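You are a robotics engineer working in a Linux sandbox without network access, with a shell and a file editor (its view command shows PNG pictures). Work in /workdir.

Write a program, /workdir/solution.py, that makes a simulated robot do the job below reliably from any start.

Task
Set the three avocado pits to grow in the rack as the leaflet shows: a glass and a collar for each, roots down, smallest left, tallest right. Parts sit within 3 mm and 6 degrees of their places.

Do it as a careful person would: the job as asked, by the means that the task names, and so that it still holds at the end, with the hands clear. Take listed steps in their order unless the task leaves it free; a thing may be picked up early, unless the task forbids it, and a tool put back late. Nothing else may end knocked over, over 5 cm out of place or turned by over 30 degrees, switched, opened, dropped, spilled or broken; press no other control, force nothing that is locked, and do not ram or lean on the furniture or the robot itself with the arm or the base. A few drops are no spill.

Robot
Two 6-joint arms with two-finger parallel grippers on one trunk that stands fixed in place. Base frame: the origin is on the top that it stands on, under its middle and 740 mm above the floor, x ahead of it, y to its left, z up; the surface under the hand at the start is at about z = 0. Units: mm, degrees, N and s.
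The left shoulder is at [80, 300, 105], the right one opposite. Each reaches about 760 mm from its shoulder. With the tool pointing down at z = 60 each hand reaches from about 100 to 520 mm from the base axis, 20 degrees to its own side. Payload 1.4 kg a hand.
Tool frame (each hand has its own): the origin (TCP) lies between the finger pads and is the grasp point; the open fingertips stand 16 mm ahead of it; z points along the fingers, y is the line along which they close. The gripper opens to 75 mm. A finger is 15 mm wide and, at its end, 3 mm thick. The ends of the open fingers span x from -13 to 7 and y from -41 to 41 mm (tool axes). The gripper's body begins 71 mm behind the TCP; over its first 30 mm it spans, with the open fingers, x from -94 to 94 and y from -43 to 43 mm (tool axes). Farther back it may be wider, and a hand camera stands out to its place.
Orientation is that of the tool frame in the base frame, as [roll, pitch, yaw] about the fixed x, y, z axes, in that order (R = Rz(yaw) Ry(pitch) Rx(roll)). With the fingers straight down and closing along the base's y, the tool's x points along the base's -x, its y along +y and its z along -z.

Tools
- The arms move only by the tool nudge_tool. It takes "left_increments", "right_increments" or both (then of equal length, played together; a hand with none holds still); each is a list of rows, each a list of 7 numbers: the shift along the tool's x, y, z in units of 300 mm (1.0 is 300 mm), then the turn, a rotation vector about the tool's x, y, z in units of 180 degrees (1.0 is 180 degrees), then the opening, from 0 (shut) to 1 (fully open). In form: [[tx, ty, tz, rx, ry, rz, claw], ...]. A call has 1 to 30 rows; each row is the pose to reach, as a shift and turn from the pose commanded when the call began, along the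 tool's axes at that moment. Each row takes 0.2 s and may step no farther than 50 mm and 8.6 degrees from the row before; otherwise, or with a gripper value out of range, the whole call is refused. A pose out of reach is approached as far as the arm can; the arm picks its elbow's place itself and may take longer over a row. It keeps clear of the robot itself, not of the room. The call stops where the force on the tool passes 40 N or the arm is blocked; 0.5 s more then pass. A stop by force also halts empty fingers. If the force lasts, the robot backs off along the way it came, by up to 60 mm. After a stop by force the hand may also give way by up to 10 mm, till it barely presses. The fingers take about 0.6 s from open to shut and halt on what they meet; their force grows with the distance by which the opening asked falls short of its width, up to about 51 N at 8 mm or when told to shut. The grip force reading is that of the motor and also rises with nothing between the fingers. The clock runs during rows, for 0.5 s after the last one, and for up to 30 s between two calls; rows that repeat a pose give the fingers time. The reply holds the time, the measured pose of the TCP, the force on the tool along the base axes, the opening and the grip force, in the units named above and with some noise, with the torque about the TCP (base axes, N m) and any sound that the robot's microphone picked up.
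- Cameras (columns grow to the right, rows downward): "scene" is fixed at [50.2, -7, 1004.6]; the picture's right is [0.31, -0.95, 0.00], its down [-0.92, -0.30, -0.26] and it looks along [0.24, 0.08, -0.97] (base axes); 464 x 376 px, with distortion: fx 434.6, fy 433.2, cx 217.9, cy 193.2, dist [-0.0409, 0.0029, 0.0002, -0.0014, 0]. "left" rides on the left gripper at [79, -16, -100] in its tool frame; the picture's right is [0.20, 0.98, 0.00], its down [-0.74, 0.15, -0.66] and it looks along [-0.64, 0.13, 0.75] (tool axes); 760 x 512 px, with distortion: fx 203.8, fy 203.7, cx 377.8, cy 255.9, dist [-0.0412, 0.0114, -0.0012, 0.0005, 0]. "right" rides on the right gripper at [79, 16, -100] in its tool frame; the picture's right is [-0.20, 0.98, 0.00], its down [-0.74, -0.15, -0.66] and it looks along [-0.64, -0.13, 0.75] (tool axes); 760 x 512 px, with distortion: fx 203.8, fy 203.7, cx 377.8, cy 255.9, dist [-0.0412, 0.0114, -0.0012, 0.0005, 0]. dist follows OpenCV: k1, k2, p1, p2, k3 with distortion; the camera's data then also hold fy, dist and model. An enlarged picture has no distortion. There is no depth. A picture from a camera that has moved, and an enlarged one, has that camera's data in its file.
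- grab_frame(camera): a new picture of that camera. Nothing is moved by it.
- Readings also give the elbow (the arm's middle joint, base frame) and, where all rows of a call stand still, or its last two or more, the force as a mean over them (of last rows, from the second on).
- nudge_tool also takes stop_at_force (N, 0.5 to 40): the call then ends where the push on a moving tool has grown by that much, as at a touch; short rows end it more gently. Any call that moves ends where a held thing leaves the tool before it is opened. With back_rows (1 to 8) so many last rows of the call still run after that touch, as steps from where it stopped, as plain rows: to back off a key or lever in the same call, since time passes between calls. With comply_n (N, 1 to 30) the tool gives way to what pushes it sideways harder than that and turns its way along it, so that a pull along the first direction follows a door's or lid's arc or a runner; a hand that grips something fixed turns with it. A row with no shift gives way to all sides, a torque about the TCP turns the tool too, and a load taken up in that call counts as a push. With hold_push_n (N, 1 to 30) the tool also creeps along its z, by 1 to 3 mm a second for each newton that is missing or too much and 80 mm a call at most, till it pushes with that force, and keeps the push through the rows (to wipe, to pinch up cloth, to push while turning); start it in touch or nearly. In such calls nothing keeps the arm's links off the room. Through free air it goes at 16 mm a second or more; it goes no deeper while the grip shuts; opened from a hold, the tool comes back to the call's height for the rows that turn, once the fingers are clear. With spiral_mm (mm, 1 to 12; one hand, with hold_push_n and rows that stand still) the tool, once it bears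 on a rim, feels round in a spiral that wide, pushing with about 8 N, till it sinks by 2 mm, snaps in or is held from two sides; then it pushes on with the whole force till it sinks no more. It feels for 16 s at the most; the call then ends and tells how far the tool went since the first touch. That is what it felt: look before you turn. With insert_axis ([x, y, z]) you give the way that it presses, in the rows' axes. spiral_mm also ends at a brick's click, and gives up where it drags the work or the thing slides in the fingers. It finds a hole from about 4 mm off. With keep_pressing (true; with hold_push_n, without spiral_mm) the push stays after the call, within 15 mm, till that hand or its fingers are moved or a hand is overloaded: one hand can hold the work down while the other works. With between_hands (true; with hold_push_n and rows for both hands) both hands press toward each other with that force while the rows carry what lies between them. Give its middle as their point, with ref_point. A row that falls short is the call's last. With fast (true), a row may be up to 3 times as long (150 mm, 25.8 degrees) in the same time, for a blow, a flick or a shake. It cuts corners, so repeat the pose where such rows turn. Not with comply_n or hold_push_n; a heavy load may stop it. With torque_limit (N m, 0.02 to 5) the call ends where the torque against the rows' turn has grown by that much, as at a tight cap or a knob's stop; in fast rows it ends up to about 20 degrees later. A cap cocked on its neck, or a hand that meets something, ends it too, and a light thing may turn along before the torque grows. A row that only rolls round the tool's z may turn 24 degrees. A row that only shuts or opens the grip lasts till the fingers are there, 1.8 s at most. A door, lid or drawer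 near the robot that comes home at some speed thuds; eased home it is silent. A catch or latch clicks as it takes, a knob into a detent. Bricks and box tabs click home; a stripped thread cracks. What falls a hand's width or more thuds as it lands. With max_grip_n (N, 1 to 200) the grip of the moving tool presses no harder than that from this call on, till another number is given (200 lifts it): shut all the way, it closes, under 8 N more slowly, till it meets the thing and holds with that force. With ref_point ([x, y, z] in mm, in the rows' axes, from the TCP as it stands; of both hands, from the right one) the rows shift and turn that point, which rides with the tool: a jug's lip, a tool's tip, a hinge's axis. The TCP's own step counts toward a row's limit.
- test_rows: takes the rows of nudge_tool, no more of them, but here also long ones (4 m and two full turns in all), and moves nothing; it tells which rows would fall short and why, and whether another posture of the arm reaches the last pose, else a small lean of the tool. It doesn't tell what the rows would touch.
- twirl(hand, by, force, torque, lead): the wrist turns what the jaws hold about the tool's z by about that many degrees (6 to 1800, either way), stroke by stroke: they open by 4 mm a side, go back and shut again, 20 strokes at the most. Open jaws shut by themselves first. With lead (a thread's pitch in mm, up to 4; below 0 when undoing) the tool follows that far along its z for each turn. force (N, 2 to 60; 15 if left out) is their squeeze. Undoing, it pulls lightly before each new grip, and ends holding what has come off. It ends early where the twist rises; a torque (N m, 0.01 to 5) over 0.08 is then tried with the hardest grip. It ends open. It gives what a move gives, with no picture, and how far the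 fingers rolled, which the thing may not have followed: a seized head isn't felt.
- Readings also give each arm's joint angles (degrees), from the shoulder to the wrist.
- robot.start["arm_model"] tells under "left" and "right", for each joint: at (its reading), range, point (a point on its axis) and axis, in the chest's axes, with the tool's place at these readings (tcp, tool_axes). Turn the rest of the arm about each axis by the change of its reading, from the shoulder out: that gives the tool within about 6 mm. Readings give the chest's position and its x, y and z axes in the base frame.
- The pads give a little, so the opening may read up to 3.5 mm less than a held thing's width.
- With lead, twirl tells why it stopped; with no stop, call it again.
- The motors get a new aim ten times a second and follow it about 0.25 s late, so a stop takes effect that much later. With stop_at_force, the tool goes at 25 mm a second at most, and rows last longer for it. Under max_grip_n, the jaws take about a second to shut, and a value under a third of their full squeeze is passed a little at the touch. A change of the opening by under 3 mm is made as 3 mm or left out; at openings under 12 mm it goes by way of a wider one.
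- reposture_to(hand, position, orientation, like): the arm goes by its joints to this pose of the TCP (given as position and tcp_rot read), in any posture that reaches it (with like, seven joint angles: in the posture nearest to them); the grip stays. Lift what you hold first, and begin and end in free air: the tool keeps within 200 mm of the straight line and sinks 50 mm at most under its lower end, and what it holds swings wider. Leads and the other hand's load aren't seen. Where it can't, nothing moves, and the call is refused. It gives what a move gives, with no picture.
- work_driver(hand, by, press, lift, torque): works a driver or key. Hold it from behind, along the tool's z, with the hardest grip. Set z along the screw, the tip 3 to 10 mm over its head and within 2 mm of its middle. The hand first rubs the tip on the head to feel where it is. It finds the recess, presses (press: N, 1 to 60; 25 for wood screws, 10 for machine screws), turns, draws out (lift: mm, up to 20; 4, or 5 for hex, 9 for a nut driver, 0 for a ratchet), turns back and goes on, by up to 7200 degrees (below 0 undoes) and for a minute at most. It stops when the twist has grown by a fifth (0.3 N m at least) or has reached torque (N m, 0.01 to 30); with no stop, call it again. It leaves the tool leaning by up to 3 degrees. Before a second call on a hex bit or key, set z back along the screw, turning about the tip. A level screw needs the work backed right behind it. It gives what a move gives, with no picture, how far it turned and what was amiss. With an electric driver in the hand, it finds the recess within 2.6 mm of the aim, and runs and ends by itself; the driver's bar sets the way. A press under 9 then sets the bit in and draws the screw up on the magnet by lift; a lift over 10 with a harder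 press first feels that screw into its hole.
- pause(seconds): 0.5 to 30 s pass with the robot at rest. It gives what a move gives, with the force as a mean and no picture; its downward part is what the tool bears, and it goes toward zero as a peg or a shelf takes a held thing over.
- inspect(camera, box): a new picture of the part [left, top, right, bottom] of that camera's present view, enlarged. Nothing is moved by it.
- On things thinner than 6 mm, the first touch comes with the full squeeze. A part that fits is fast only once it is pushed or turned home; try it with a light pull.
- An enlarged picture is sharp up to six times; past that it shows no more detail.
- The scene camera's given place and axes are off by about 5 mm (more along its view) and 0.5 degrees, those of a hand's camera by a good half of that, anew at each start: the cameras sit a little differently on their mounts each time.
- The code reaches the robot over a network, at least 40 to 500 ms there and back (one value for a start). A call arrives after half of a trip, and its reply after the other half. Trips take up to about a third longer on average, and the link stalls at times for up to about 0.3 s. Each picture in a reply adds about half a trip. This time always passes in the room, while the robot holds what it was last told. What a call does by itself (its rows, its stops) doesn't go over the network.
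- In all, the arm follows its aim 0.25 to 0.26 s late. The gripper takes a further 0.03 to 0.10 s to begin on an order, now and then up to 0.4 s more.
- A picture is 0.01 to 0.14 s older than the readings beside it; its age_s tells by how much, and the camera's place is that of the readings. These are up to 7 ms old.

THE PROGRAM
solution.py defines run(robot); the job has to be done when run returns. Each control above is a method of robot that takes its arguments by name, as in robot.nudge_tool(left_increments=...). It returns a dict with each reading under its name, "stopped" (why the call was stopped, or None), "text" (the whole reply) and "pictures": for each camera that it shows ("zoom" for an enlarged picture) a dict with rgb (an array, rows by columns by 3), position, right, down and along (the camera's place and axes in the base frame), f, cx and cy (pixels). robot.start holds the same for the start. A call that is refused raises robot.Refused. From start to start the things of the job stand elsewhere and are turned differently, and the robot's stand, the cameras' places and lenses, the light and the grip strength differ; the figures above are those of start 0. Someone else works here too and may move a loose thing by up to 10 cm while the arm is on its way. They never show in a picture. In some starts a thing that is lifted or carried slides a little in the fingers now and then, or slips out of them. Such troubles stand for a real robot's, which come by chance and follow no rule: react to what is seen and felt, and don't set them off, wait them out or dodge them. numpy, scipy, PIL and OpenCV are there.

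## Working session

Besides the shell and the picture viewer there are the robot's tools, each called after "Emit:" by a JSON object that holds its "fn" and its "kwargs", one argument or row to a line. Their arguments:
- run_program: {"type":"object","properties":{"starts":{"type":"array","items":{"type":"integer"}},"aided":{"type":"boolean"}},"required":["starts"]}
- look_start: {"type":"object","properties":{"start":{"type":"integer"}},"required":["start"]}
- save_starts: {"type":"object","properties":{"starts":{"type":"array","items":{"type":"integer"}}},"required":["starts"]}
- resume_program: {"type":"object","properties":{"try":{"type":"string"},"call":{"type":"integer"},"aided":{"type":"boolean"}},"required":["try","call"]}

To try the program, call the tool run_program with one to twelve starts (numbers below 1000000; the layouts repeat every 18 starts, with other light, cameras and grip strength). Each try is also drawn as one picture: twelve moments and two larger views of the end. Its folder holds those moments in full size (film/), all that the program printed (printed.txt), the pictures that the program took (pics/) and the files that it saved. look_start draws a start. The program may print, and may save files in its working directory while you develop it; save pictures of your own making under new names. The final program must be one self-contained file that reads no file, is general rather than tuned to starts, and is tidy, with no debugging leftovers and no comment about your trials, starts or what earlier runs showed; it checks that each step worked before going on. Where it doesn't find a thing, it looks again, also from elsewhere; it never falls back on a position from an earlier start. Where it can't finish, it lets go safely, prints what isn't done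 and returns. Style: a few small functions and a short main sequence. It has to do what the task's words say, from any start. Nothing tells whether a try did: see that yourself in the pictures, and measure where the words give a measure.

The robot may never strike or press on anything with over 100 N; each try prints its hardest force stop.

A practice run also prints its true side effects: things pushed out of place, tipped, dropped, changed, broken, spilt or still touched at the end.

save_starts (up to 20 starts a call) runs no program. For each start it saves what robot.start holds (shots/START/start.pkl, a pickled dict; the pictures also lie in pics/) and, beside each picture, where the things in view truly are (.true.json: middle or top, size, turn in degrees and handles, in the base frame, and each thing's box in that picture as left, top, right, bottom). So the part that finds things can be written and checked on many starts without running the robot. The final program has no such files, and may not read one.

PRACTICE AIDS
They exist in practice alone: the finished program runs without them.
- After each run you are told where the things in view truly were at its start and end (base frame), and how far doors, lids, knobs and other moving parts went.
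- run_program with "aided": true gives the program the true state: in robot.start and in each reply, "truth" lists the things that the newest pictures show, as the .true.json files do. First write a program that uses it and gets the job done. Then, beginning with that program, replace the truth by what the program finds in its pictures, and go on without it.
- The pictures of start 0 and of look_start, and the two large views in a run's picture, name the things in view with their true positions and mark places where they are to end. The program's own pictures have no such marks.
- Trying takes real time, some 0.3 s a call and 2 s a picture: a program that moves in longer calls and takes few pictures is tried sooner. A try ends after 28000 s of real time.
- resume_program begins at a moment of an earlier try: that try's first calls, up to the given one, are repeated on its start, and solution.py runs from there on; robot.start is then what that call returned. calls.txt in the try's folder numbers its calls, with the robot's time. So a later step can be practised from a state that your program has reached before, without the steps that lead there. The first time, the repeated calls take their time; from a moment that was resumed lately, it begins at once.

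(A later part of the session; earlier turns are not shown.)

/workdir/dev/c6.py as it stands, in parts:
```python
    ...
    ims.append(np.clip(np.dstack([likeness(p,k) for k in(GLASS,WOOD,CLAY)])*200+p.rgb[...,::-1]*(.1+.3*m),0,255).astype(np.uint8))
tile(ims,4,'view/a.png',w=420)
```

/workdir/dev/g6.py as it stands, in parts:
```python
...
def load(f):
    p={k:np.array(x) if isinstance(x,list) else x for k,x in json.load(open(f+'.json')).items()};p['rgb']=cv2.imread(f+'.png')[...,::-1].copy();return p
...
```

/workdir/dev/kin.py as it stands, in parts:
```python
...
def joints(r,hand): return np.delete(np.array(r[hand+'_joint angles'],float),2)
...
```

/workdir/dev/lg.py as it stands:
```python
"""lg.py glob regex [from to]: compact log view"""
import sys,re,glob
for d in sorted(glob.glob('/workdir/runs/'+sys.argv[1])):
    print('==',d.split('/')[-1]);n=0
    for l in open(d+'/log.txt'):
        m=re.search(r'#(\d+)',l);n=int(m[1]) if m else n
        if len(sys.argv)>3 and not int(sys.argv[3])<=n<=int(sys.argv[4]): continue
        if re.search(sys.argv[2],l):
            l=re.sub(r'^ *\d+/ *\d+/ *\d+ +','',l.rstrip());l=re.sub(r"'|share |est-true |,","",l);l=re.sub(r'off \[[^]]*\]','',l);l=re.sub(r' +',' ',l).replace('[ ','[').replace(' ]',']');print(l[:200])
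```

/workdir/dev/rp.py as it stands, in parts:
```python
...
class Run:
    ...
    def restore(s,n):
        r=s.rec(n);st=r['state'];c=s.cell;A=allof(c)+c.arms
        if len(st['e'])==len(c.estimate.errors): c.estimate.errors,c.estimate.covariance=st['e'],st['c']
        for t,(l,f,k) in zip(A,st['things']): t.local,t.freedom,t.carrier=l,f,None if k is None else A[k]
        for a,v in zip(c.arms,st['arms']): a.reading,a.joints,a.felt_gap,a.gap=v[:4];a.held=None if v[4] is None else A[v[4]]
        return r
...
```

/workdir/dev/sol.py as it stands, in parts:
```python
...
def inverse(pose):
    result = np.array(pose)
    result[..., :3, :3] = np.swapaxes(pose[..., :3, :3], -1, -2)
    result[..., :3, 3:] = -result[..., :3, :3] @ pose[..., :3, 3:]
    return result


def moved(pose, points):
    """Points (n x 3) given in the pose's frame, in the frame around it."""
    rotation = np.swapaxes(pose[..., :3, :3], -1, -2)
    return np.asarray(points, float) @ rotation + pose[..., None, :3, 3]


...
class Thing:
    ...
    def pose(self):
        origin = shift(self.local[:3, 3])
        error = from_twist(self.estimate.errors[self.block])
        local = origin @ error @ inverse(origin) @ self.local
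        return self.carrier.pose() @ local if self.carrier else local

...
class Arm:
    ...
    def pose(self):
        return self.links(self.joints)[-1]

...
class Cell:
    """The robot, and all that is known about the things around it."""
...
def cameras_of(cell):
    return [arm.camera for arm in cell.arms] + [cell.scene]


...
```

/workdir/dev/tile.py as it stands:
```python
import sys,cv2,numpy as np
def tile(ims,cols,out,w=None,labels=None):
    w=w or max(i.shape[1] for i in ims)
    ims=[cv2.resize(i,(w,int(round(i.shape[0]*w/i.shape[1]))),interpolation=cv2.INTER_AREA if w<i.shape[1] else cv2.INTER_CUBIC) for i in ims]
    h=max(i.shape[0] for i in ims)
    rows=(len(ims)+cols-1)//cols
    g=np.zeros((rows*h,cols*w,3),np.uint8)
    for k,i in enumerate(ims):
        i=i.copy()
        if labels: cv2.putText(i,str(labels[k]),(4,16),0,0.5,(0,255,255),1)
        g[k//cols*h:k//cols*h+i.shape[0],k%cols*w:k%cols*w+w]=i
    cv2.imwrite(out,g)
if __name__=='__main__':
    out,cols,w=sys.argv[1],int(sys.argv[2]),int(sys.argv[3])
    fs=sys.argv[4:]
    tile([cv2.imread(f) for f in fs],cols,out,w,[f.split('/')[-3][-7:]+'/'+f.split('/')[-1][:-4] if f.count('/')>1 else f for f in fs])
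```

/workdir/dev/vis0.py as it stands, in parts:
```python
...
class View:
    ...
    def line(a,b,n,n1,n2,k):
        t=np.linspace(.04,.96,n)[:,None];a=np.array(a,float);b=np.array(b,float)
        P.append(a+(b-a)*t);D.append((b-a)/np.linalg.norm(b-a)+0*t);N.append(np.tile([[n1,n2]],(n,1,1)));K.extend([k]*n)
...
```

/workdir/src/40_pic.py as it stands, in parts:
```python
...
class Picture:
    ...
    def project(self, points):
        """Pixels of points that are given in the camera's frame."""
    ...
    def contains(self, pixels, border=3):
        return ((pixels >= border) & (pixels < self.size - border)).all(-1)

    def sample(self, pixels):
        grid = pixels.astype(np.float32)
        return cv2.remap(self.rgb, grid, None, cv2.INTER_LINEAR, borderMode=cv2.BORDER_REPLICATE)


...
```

Emit:
{"fn": "run_program", "kwargs": {
  "starts": [17,1,2,3],
  "aided": true
}}

```text
start 17: the program ran to its end; ended at 304 s after 240 calls; force stops 0; side effects: none; picture: runs/010_start17/film.png
truly, at the start (base frame, mm): sprouting rack middle [287.0, -28.0, 41.0], turned -86.0 degrees; tall glass middle [398.0, 63.0, 45.0], turned -11.0 degrees; pit collar middle [140.0, 36.0, 12.0], turned -158.0 degrees; tall glass middle [327.0, 206.0, 45.0], turned 164.0 degrees; pit collar middle [163.0, 178.0, 12.0], turned -65.0 degrees; tall glass middle [418.0, 251.0, 45.0], turned -157.0 degrees; pit collar middle [298.0, 286.0, 12.0], turned -102.0 degrees; split avocado pit middle [249.0, -216.0, 17.0], turned -8.0 degrees; budding avocado pit middle [158.0, -217.0, 17.0], turned -8.0 degrees; leafy avocado pit middle [357.0, -270.0, 17.0], turned 41.0 degrees; cup lid middle [382.0, 370.0, 11.0], turned -90.0 degrees; red cup middle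 [292.0, 374.0, 23.0], turned -90.0 degrees; purple cup middle [382.0, 463.0, 23.0], turned -90.0 degrees; white cup middle [292.0, 463.0, 23.0], turned -90.0 degrees; cup lid middle [202.0, 366.0, 11.0], turned -90.0 degrees; yellow cup middle [382.0, 552.0, 23.0], turned -90.0 degrees
truly, at the end (base frame, mm): sprouting rack middle [287.0, -28.0, 41.0], turned -86.0 degrees; tall glass middle [282.0, 50.0, 65.0], turned -6.0 degrees; pit collar middle [281.0, 49.0, 113.0], turned -142.0 degrees; tall glass middle [293.0, -106.0, 65.0], turned 89.0 degrees; pit collar middle [163.0, 178.0, 12.0], turned -65.0 degrees; tall glass middle [287.0, -29.0, 65.0], turned 171.0 degrees; pit collar middle [287.0, -29.0, 113.0], turned 162.0 degrees; split avocado pit middle [249.0, -216.0, 17.0], turned -8.0 degrees; budding avocado pit middle [158.0, -217.0, 17.0], turned -8.0 degrees; leafy avocado pit middle [357.0, -270.0, 17.0], turned 41.0 degrees; red cup middle [292.0, 374.0, 23.0], turned -90.0 degrees; cup lid middle [382.0, 370.0, 11.0], turned -90.0 degrees; purple cup middle [382.0, 463.0, 23.0], turned -90.0 degrees; white cup middle [292.0, 463.0, 23.0], turned -90.0 degrees; cup lid middle [202.0, 366.0, 11.0], turned -90.0 degrees; cup lid middle [202.0, 459.0, 11.0], turned -90.0 degrees
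Setback: the left arm has no place to look from.
Setback: the left arm has no place to look from.
Setback: the left arm has no place to look from.
Setback: the left arm has no place to look from.
Setback: the left arm has no place to look from.
Setback: the left arm has no place to look from.
Setback: the left arm has no place to look from.
Setback: the left arm has no place to look from.
Not in place: collar, split pit, budding pit, leafy pit

start 1: the program ran to its end; ended at 155 s after 103 calls; force stops 0; side effects: nursery glass1 is still touched; picture: runs/010_start1/film.png
truly, at the start (base frame, mm): sprouting rack middle [266.0, -173.0, 41.0], turned 164.0 degrees; tall glass middle [292.0, 34.0, 45.0], turned -26.0 degrees; pit collar middle [195.0, -28.0, 12.0], turned -8.0 degrees; tall glass middle [434.0, -49.0, 45.0], turned 59.0 degrees; pit collar middle [339.0, 144.0, 12.0], turned -95.0 degrees; tall glass middle [524.0, 66.0, 45.0], turned -102.0 degrees; pit collar middle [419.0, 50.0, 12.0], turned 16.0 degrees; split avocado pit middle [328.0, -347.0, 17.0], turned -13.0 degrees; budding avocado pit middle [244.0, -427.0, 17.0], turned 21.0 degrees; leafy avocado pit middle [436.0, -388.0, 17.0], turned 41.0 degrees; purple cup middle [432.0, 313.0, 23.0], turned -90.0 degrees; white cup middle [342.0, 313.0, 23.0], turned -90.0 degrees; red cup middle [342.0, 224.0, 23.0], turned -90.0 degrees; cup lid middle [432.0, 220.0, 11.0], turned -90.0 degrees; yellow cup middle [432.0, 402.0, 23.0], turned -90.0 degrees; green cup middle [342.0, 402.0, 23.0], turned -90.0 degrees
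truly, at the end (base frame, mm): sprouting rack middle [266.0, -173.0, 41.0], turned 164.0 degrees; tall glass middle [341.0, -195.0, 65.0], turned -66.0 degrees; pit collar middle [195.0, -28.0, 12.0], turned -8.0 degrees; tall glass middle [339.0, 299.0, 214.0], turned 98.0 degrees; pit collar middle [339.0, 144.0, 12.0], turned -95.0 degrees; tall glass middle [524.0, 66.0, 45.0], turned -102.0 degrees; pit collar middle [419.0, 50.0, 12.0], turned 16.0 degrees; split avocado pit middle [328.0, -347.0, 17.0], turned -13.0 degrees; budding avocado pit middle [244.0, -427.0, 17.0], turned 21.0 degrees; leafy avocado pit middle [436.0, -388.0, 17.0], turned 41.0 degrees; white cup middle [342.0, 313.0, 23.0], turned -90.0 degrees; red cup middle [342.0, 224.0, 23.0], turned -90.0 degrees; purple cup middle [432.0, 313.0, 23.0], turned -90.0 degrees; green cup middle [342.0, 402.0, 23.0], turned -90.0 degrees; cup lid middle [252.0, 309.0, 11.0], turned -90.0 degrees; yellow cup middle [432.0, 402.0, 23.0], turned -90.0 degrees
Setback: no free path for the right arm.
Setback: the right arm fell short: None.
Setback: the right arm has no place to look from.
Setback: the right arm fell short: None.
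Setback: the right arm fell short: None.
Setback: the right arm has no place to look from.
Setback: the right arm has no place to look from.
Setback: the right arm has no place to look from.
Not in place: glass, glass, collar, collar, collar, split pit, budding pit, leafy pit

start 2: the program ran to its end; ended at 109 s after 52 calls; force stops 0; side effects: nursery glass0 is still touched; picture: runs/010_start2/film.png
truly, at the start (base frame, mm): sprouting rack middle [372.0, 8.0, 41.0], turned 94.0 degrees; tall glass middle [280.0, 220.0, 45.0], turned -12.0 degrees; pit collar middle [173.0, 91.0, 12.0], turned 27.0 degrees; tall glass middle [374.0, 227.0, 45.0], turned 119.0 degrees; pit collar middle [227.0, 316.0, 12.0], turned 156.0 degrees; tall glass middle [397.0, 302.0, 45.0], turned -77.0 degrees; pit collar middle [321.0, 303.0, 12.0], turned 80.0 degrees; split avocado pit middle [280.0, -197.0, 17.0], turned 36.0 degrees; budding avocado pit middle [153.0, -185.0, 17.0], turned 47.0 degrees; leafy avocado pit middle [449.0, -238.0, 17.0], turned 29.0 degrees; red cup middle [342.0, 424.0, 23.0], turned -90.0 degrees; cup lid middle [432.0, 420.0, 11.0], turned -90.0 degrees; cup lid middle [252.0, 416.0, 11.0], turned -90.0 degrees; purple cup middle [432.0, 513.0, 23.0], turned -90.0 degrees; white cup middle [342.0, 513.0, 23.0], turned -90.0 degrees; pit nursery leaflet middle [591.0, 89.0, 133.0], turned -92.0 degrees
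truly, at the end (base frame, mm): sprouting rack middle [372.0, 8.0, 41.0], turned 94.0 degrees; tall glass middle [341.0, -298.0, 220.0], turned -74.0 degrees; pit collar middle [173.0, 91.0, 12.0], turned 27.0 degrees; tall glass middle [374.0, 227.0, 45.0], turned 119.0 degrees; pit collar middle [227.0, 316.0, 12.0], turned 156.0 degrees; tall glass middle [397.0, 302.0, 45.0], turned -77.0 degrees; pit collar middle [321.0, 303.0, 12.0], turned 80.0 degrees; split avocado pit middle [280.0, -197.0, 17.0], turned 36.0 degrees; budding avocado pit middle [153.0, -185.0, 17.0], turned 47.0 degrees; leafy avocado pit middle [449.0, -238.0, 17.0], turned 29.0 degrees; cup lid middle [252.0, 416.0, 11.0], turned -90.0 degrees; red cup middle [342.0, 424.0, 23.0], turned -90.0 degrees; cup lid middle [252.0, 509.0, 11.0], turned -90.0 degrees; white cup middle [342.0, 513.0, 23.0], turned -90.0 degrees; cup lid middle [432.0, 420.0, 11.0], turned -90.0 degrees
Setback: no free path for the left arm.
Setback: no free path for the left arm.
Setback: no free path for the left arm.
Setback: no free path for the left arm.
Setback: no free path for the left arm.
Setback: no free path for the left arm.
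Setback: no free path for the left arm.
Setback: no free path for the left arm.
Not in place: glass, glass, glass, collar, collar, collar, split pit, budding pit, leafy pit

start 3: the program ran to its end; ended at 161 s after 114 calls; force stops 0; side effects: none; picture: runs/010_start3/film.png
truly, at the start (base frame, mm): sprouting rack middle [281.0, -113.0, 41.0], turned -149.0 degrees; tall glass middle [313.0, 103.0, 45.0], turned 25.0 degrees; pit collar middle [123.0, 45.0, 12.0], turned -176.0 degrees; tall glass middle [445.0, 63.0, 45.0], turned -103.0 degrees; pit collar middle [131.0, 157.0, 12.0], turned -80.0 degrees; tall glass middle [381.0, 34.0, 45.0], turned 8.0 degrees; pit collar middle [456.0, 161.0, 12.0], turned -150.0 degrees; split avocado pit middle [360.0, -332.0, 17.0], turned -2.0 degrees; budding avocado pit middle [255.0, -323.0, 17.0], turned 49.0 degrees; leafy avocado pit middle [455.0, -327.0, 17.0], turned 50.0 degrees; red cup middle [342.0, 274.0, 23.0], turned -90.0 degrees; cup lid middle [432.0, 270.0, 11.0], turned -90.0 degrees; purple cup middle [432.0, 363.0, 23.0], turned -90.0 degrees; white cup middle [342.0, 363.0, 23.0], turned -90.0 degrees; yellow cup middle [432.0, 452.0, 23.0], turned -90.0 degrees; cup lid middle [252.0, 266.0, 11.0], turned -90.0 degrees
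truly, at the end (base frame, mm): sprouting rack middle [281.0, -113.0, 41.0], turned -149.0 degrees; tall glass middle [349.0, -73.0, 65.0], turned 25.0 degrees; pit collar middle [123.0, 45.0, 12.0], turned -176.0 degrees; tall glass middle [282.0, -113.0, 65.0], turned -90.0 degrees; tall glass middle [381.0, 34.0, 45.0], turned 8.0 degrees; pit collar middle [456.0, 161.0, 12.0], turned -150.0 degrees; split avocado pit middle [360.0, -332.0, 17.0], turned -2.0 degrees; budding avocado pit middle [255.0, -323.0, 17.0], turned 49.0 degrees; leafy avocado pit middle [455.0, -327.0, 17.0], turned 50.0 degrees; red cup middle [342.0, 274.0, 23.0], turned -90.0 degrees; white cup middle [342.0, 363.0, 23.0], turned -90.0 degrees; purple cup middle [432.0, 363.0, 23.0], turned -90.0 degrees; cup lid middle [432.0, 270.0, 11.0], turned -90.0 degrees; cup lid middle [252.0, 266.0, 11.0], turned -90.0 degrees; cup lid middle [252.0, 359.0, 11.0], turned -90.0 degrees; green cup middle [342.0, 452.0, 23.0], turned -90.0 degrees
Setback: the right arm has no place to look from.
Setback: the right arm has no place to look from.
Setback: the right arm has no place to look from.
Setback: the right arm has no place to look from.
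Setback: the right arm has no place to look from.
Setback: the right arm has no place to look from.
Setback: the right arm has no place to look from.
Setback: the right arm has no place to look from.
Not in place: glass, collar, collar, collar, split pit, budding pit, leafy pit
```

```bash
cd /workdir && python3 dev/lg.py '010*' 'LETTER|STEP|PICK|CHECK|SETB|CRASH' | uniq | awk '!s[$0]++' ; cat dev/mock.py
```

```text
== 010_start1
LETTER #42 -1 9.50
LETTER #44 1 0.85
STEP 0 rack [269.6 -176.8] 164.1
PICK right glass lean 40 [294.4 30.5 0.1]
CHECK #80 glass [-0.8 0.5 0.7] [4.3 -3.5 0.5] tilt 0.4/0
STEP 1 rack [269.2 -176.4] 164.1
PICK left glass lean 40 [437.8 -50.9 -0.]
SETBACK no free path for the right arm
STEP 1 rack [269. -176.2] 164.1
SETBACK the right arm fell short: None
SETBACK the right arm has no place to look from
== 010_start17
LETTER #31 -1 1.20
LETTER #33 1 9.82
STEP 0 rack [284.1 -24.] -85.5
PICK left glass lean 40 [395.9 67.5 -0.]
CHECK #75 glass [-0.4 1.1 -0.1] [-3. 3.8 0.4] tilt 0.4/0
STEP 1 rack [283.8 -24.2] -85.4
PICK left glass lean 40 [414. 257.6 0.1]
CHECK #116 glass [0.6 0.1 0.] [-2.8 3.8 0.1] tilt 0.4/0
STEP 2 rack [283.8 -24.3] -85.4
PICK left glass lean 40 [322.4 211.7 0.1]
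CHECK #154 glass [0.4 1. -0.1] [-1.7 3.3 -0.3] tilt 0.3/0
STEP 3 rack [283.8 -24.4] -85.4
PICK left collar lean 24 [135. 38. 0.]
CHECK #199 collar [0.4 0.3 0.1] [-2.7 3.5 0.1] tilt 1.1/0
STEP 4 rack [283.7 -24.7] -85.4
PICK left collar lean 24 [292.5 291.8 -0.1]
CHECK #235 collar [0.5 0.3 0.1] [-2.7 3.6 -0.] tilt 0.9/0
STEP 5 rack [283.7 -24.7] -85.4
SETBACK the left arm has no place to look from
== 010_start2
LETTER #33 -1 2.20
LETTER #35 1 1.01
STEP 0 rack [373.5 4.6] 93.7
PICK right glass lean 40 [281.7 217.4 0.]
SETBACK no free path for the left arm
STEP 0 rack [373.4 4.5] 93.7
SETBACK the left arm fell short: None
== 010_start3
LETTER #35 -1 1.19
LETTER #37 1 8.11
STEP 0 rack [282.6 -110.8] -149.3
PICK left glass lean 40 [314.9 103.9 0.]
CHECK #72 glass [-0.1 0.7 -0.3] [1.1 1.2 -0.1] tilt 0.2/0
STEP 1 rack [282.3 -110.8] -149.5
PICK right glass lean 40 [447.9 63.9 -0.1]
CHECK #109 glass [-1. 0.7 -0.1] [1.4 2. 0.] tilt 0.1/0
STEP 2 rack [282.1 -110.9] -149.5
"""Kinematic mock: checks the program's logic without pictures."""
import sys,pickle,json,time,os
s=sys.argv[1]
st=pickle.load(open(f'/workdir/shots/{s}/start.pkl','rb'));st['truth']=json.load(open(f'/workdir/shots/{s}/pics/000_scene.true.json'))['things']
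os.makedirs('/tmp/m',exist_ok=True);os.chdir('/tmp/m');exec(open('/workdir/solution.py').read())
class R:
    start=st;n=0;Refused=ValueError;r={k:v for k,v in st.items() if k.startswith(('left','right'))}
    def nudge_tool(s,**k):
        R.n+=1;h='left' if 'left_increments' in k else 'right';rows=np.array(k[h+'_increments']);assert len(rows)<=30
        T=shift(s.r[h+'_position']);T[:3,:3]=Rotation.from_euler('xyz',s.r[h+'_tcp_rot'],degrees=True).as_matrix()
        P=from_twist(np.vstack([np.zeros(6),rows[:,:6]*spread(300,180)]));d=twist_between(P[:-1],P[1:]);assert length(d[:,:3]).max()<50 and length(d[:,3:]).max()<8.6
        T=T@P[-1];s.r[h+'_position']=T[:3,3];s.r[h+'_tcp_rot']=Rotation.from_matrix(T[:3,:3]).as_euler('xyz',degrees=True)
        if rows[-1,6]: s.r[h+'_finger_gap']=rows[-1,6]*75
        elif 'max_grip_n' in k: s.r[h+'_finger_gap']-=22
        return dict(s.r,stopped=None)
    def grab_frame(s,camera): return st
    def inspect(s,camera,box): return {'pictures':{'zoom':st['pictures'][camera]}}
def observe(*a): return 1
t=time.time();run(R());print(R.n,time.time()-t)
```

View /workdir/runs/010_start2/film.png

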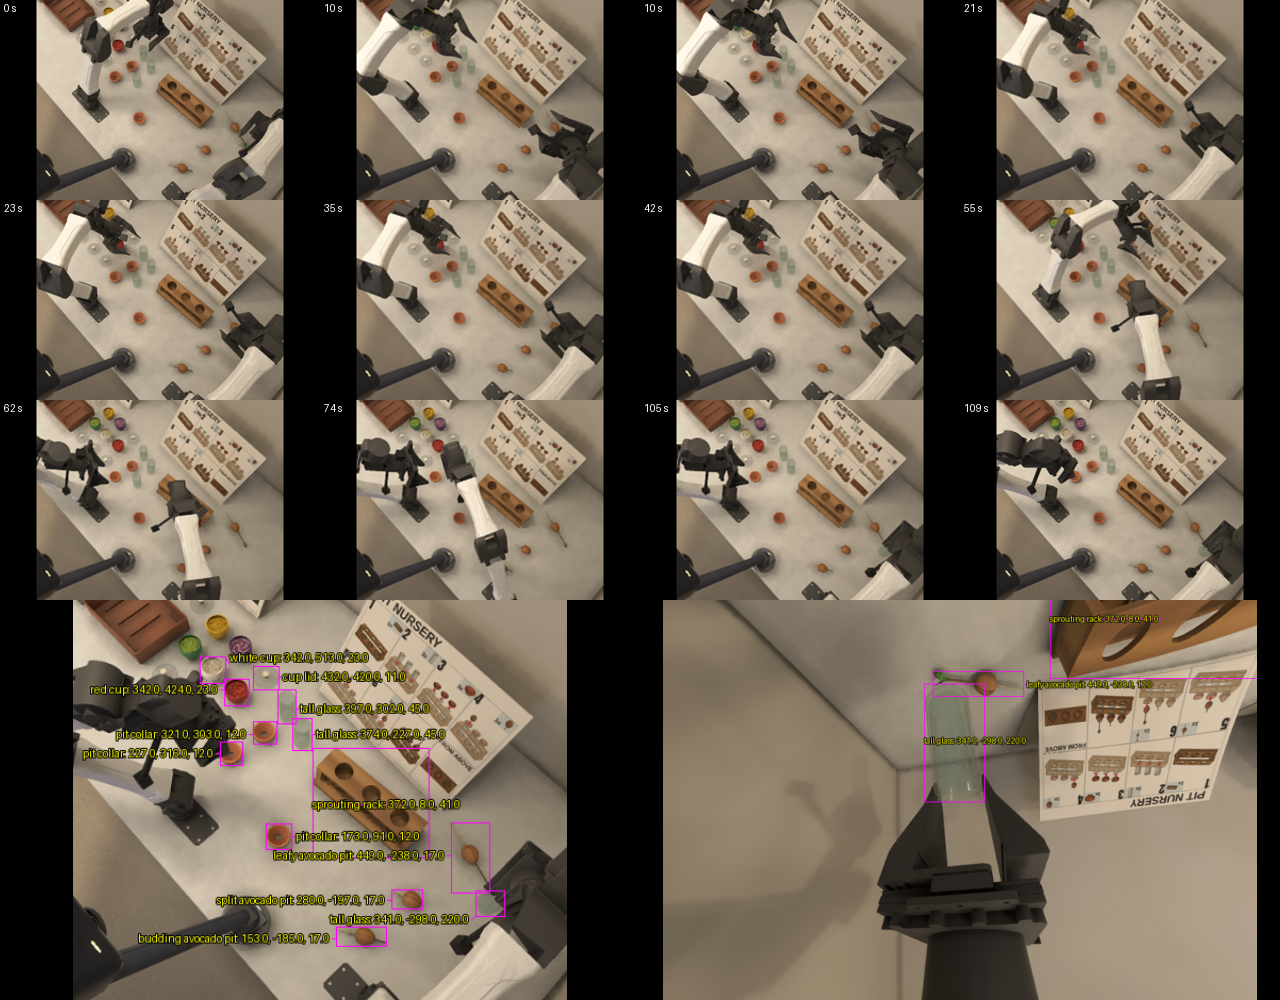

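```bash
cd /workdir && cat > dev/w1.py <<'E'
from rp import *
ims=[]
for s in (1,2,5,9):
    class R: start=pickle.load(open(f'/workdir/shots/{s}/start.pkl','rb'))
    c=Cell(R)
    g=np.mgrid[1000:-300:-4,1100:-1100:-4,0:1].transpose(1,2,3,0)[:,:,0].astype(float)
    acc=np.zeros(g.shape);w=np.zeros(g.shape[:2])
    for cam in cameras_of(c):
        seen=moved(inverse(cam.pose()),g);px=cam.view.project(seen);ok=cam.view.contains(px)&(seen[...,2]>20)
        k=ok*(50 if cam is c.scene else np.where(g[...,1]*cam.carrier.side>0,1,.01))
        acc+=cam.view.sample(px)*k[...,None];w+=k
    im=np.clip(acc/(w[...,None]+1e-6),0,255).astype(np.uint8)[...,::-1].copy()
    for x in range(-200,1001,200): cv2.line(im,(0,(1000-x)//4),(550,(1000-x)//4),(0,255,0));cv2.putText(im,str(x),(0,(1000-x)//4),0,.35,(0,0,255))
    for y in range(-1000,1001,200): cv2.line(im,((1100-y)//4,0),((1100-y)//4,325),(0,255,0));cv2.putText(im,str(y),((1100-y)//4,320),0,.35,(0,0,255))
    ims.append(im)
tile(ims,2,'view/a.png',w=800,labels=list('1259'))
E
rm -f view/a.png; python3 dev/w1.py
```

```text
(no output)
```

View /workdir/view/a.png

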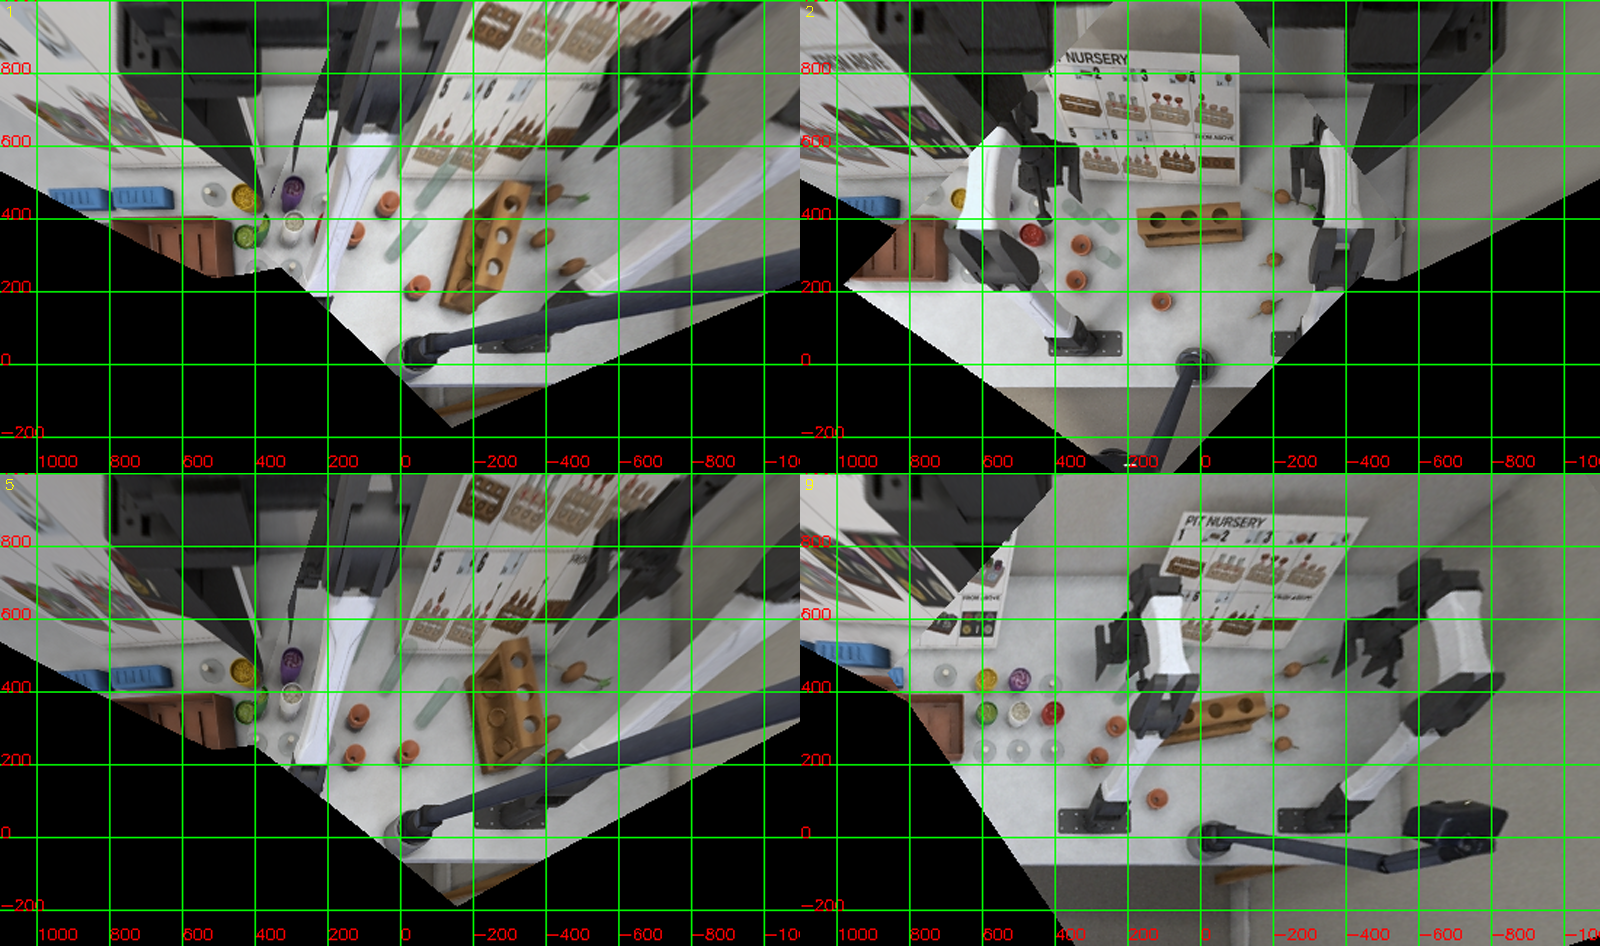

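Emit:
{"fn": "look_start", "kwargs": {
  "start": 2
}}

```text
time_s: 0.0
left_position: [397.8, 297.7, 137.7]
left_tcp_rot: [-179.8, 0.0, -179.9]
left_contact_force: [-0.1, -0.2, -0.8]
left_ft_torque: [0.02, 0.0, 0.0]
left_finger_gap: 75.0
left_grip_force: 0.0
left_joint angles: [0.3, 25.1, 0.0, 71.0, 83.9, 89.8, 0.4]
left_elbow: [191.8, 299.0, 343.9]
right_position: [398.3, -298.1, 130.7]
right_tcp_rot: [179.9, 0.1, 179.4]
right_contact_force: [0.0, 0.6, 0.2]
right_ft_torque: [-0.02, 0.0, -0.03]
right_finger_gap: 75.0
right_grip_force: 0.0
right_joint angles: [0.2, 24.9, 0.0, 72.8, 82.2, 89.9, 0.7]
right_elbow: [190.9, -300.0, 345.1]
chest position: [0.1, 0.0, 104.8]
chest axes: [[1.0, 0.0, 0.0], [0.0, 1.0, 0.0], [0.0, 0.0, 1.0]]
pictures: runs/011_start2/pics/000_scene.png, runs/011_start2/pics/000_right.png, runs/011_start2/pics/000_left.png
```

```bash
cd /workdir && cp view/a.png view/walls.png; rm -f view/a.png; ls runs/011_start2/pics; python3 dev/tile.py view/a.png 2 900 runs/011_start2/pics/000_scene.png runs/011_start2/pics/000_right.png
```

```text
000_left.json
000_left.png
000_right.json
000_right.png
000_scene.json
000_scene.png
```

View /workdir/view/a.png

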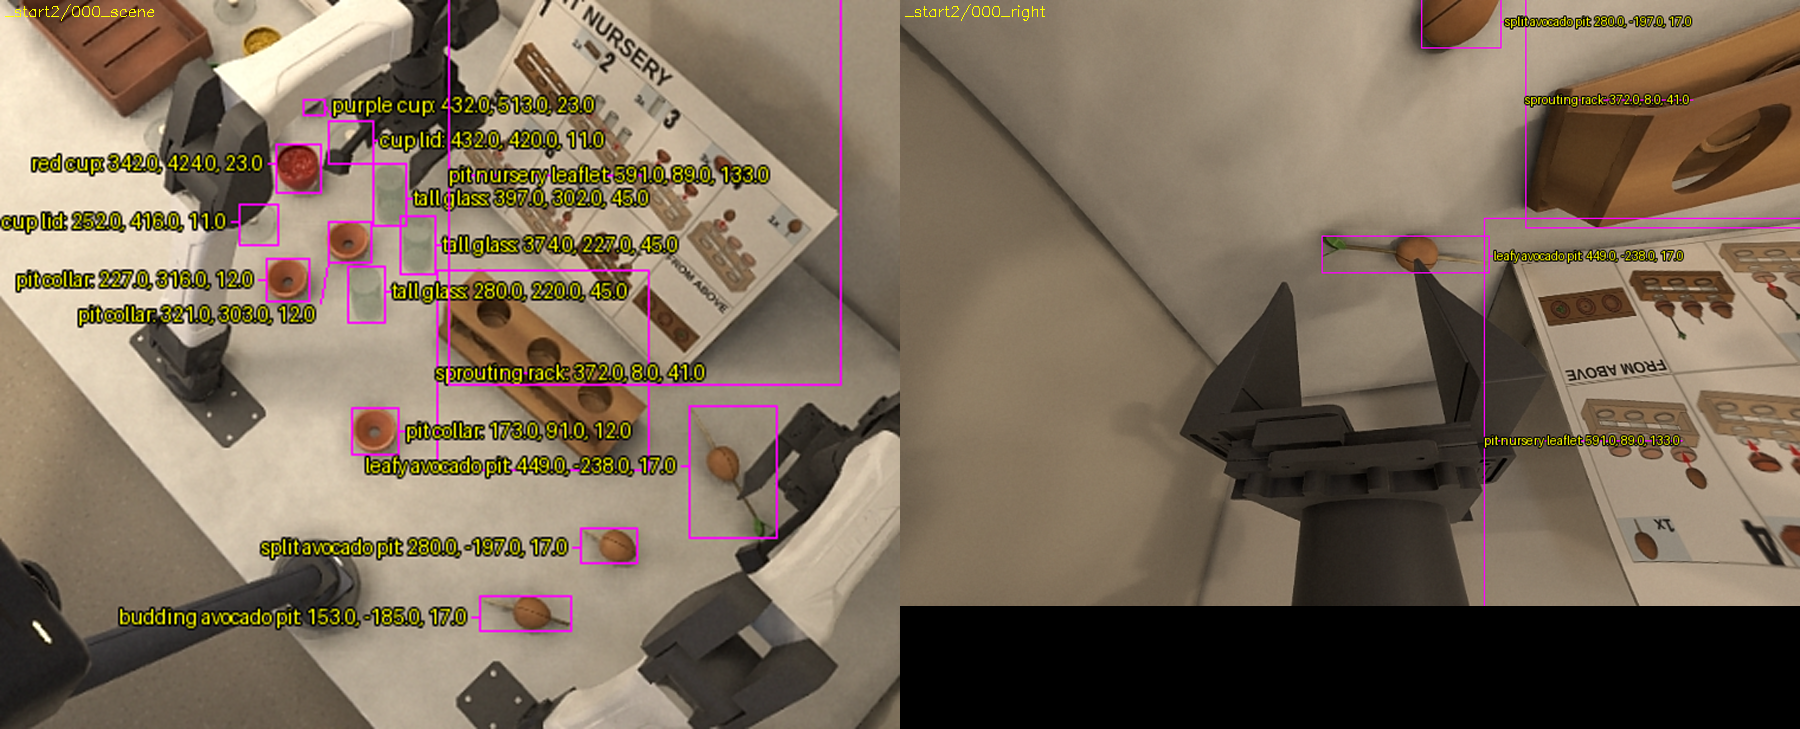

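```bash
cd /workdir && python3 dev/lg.py '010_start1' '.' 88 103 | grep -v STEP | cut -c1-150; python3 dev/lg.py '010_start2' '.' 46 52 | grep -v STEP | uniq| cut -c1-150; ls runs/010_start1/st/*setb* runs/010_start2/st/*setb*; cd dev; python3 - <<'E'
from rp import *
for d in ('010_start1','010_start2'):
    R=Run(d)
    for f in sorted(glob.glob(R.d+'/st/*setback.pkl')):
        R.restore(os.path.basename(f)[:-4]);print(f[-16:],[a.joints.round() for a in R.cell.arms])
E
```

```text
== 010_start1
#88 l glide 2 at [436.6 -49.8 85.2] err [-0.7 1.3 0.1] F [-1.8 1.4 -1.] gap 61.9
#89 l glide 2 at [437.3 -51.8 85.6] err [0. -0.7 0.6] F [-0.4 0.8 -0.3] gap 61.9
#90 l pick 5 at [437. -52.2 85.7] err [-0.3 -0.5 0.] F [0.5 1.4 0.5] gap 38.8 {max_grip_n: 30}
#91 l glide 6 at [437.2 -51.5 144.9] err [0.1 0.6 -1.] F [-0.6 0.7 -2.1] gap 38.8
#92 l glass0 [0.93] n 179 [3.7 -2.1 1.1] tilt 0.8/0
#93 r glass0 [0.40 0.40 0.35] n 184 [3.7 -2.1 1.1] tilt 0.8/0
#94 s glass0 [0.00] n 0 [3.7 -2.1 0.1] tilt 0.8/0
SETBACK no free path for the right arm
#95 {right hand out of reach approached as far as the arm can: row 3 (row 3: joint 4 at its end (1 is at the shoulder); short by 4.0 mm and 3.0 degree
#95 r travel 28 at [130.5 -233.4 291.4] err [111.5 107.5 -83.3] F [-0.7 0.1 -0.8] gap 54.2
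SETBACK the right arm fell short: None
SETBACK the right arm has no place to look from
#96 {right hand out of reach approached as far as the arm can: row 1 (row 1: joint 4 at its end (1 is at the shoulder); short by 13.0 mm and 6.0 degre
#96 r travel 18 at [130.1 -232.8 291.5] err [152.2 135.4 -40.2] F [0. 0.1 -0.8] gap 54.2
SETBACK the right arm fell short: None
#97 {right hand out of reach approached as far as the arm can: row 1 (row 1: joint 4 at its end (1 is at the shoulder); short by 12.0 mm and 6.0 degre
#97 r travel 26 at [129.9 -232.4 290.6] err [118.3 122.9 -34.8] F [-0.6 -0.3 -0.5] gap 54.2
SETBACK the right arm fell short: None
SETBACK the right arm has no place to look from
SETBACK the right arm has no place to look from
SETBACK the right arm has no place to look from
#98 l travel 15 at [344.8 292.9 256.9] err [-0.4 -1.2 -1.9] F [1.1 0.6 -0.3] gap 38.8
#99 {right hand out of reach approached as far as the arm can: row 1 (row 1: joint 4 at its end (1 is at the shoulder); short by 10.0 mm and 6.0 degre
#99 r travel 17 at [129.8 -230.4 290.8] err [131.2 154.9 -1.6] F [-0.3 0.1 -0.9] gap 54.2
SETBACK the right arm fell short: None
#100 {right hand out of reach approached as far as the arm can: row 1 (row 1: joint 4 at its end (1 is at the shoulder); short by 28.0 mm and 5.0 degr
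#100 r travel 20 at [129.9 -230. 291.2] err [123.1 310. -23.7] F [-0.1 -0.4 1.2] gap 54.2
SETBACK the right arm fell short: None
END [(tall 0) (tall 10)]
== 010_start2
#46 r glass2 [0.81] n 176 [3.4 -2. 0.5] tilt 1.8/1
#47 s glass2 [0.00] n 0 [3.4 -2. 0.5] tilt 1.8/1
SETBACK no free path for the left arm
#48 r travel 22 at [348. -302.4 261.9] err [0.6 0.9 -0.4] F [-2.1 0.3 -2.8] gap 38.8
#49 {left hand out of reach approached as far as the arm can: row 5 (row 5: joint 4 at its end (1 is at the shoulder); short by 5.0 mm and 7.0 degrees
#49 l travel 17 at [175.8 236. 281.7] err [4.7 -21.2 -49.9] F [1.3 0.7 -0.8] gap 75.0
SETBACK the left arm fell short: None
END [(tall 7)]
runs/010_start1/st/094_setback.pkl
runs/010_start1/st/095_setback.pkl
runs/010_start1/st/096_setback.pkl
runs/010_start1/st/097_setback.pkl
runs/010_start1/st/099_setback.pkl
runs/010_start1/st/100_setback.pkl
runs/010_start2/st/047_setback.pkl
runs/010_start2/st/049_setback.pkl
/094_setback.pkl [array([44., 25., 75., 37., 93.,  5.]), array([-164.,  -32.,  109.,  164.,   92., -123.])]
/095_setback.pkl [array([44., 25., 75., 37., 93.,  5.]), array([-160.,  -36.,  101.,  162.,   95., -121.])]
/096_setback.pkl [array([44., 25., 75., 37., 93.,  5.]), array([-163.,  -36.,  101.,  162.,   96., -122.])]
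/097_setback.pkl [array([44., 25., 75., 37., 93.,  5.]), array([-159.,  -37.,  101.,  161.,   94., -120.])]
/099_setback.pkl [array([  0., -10.,  86.,  72.,  90.,   0.]), array([-157.,  -37.,  101.,  162.,   93., -118.])]
/100_setback.pkl [array([  0., -10.,  86.,  72.,  90.,   0.]), array([-158.,  -37.,  101.,  162.,   94., -118.])]
/047_setback.pkl [array([-124.,  -38.,  110.,  164.,   70., -155.]), array([68., 43., 45., 51., 94.,  6.])]
/049_setback.pkl [array([ 50., -43.,  98.,  87., 114.,  30.]), array([  0., -10.,  85.,  72.,  90.,   0.])]
```

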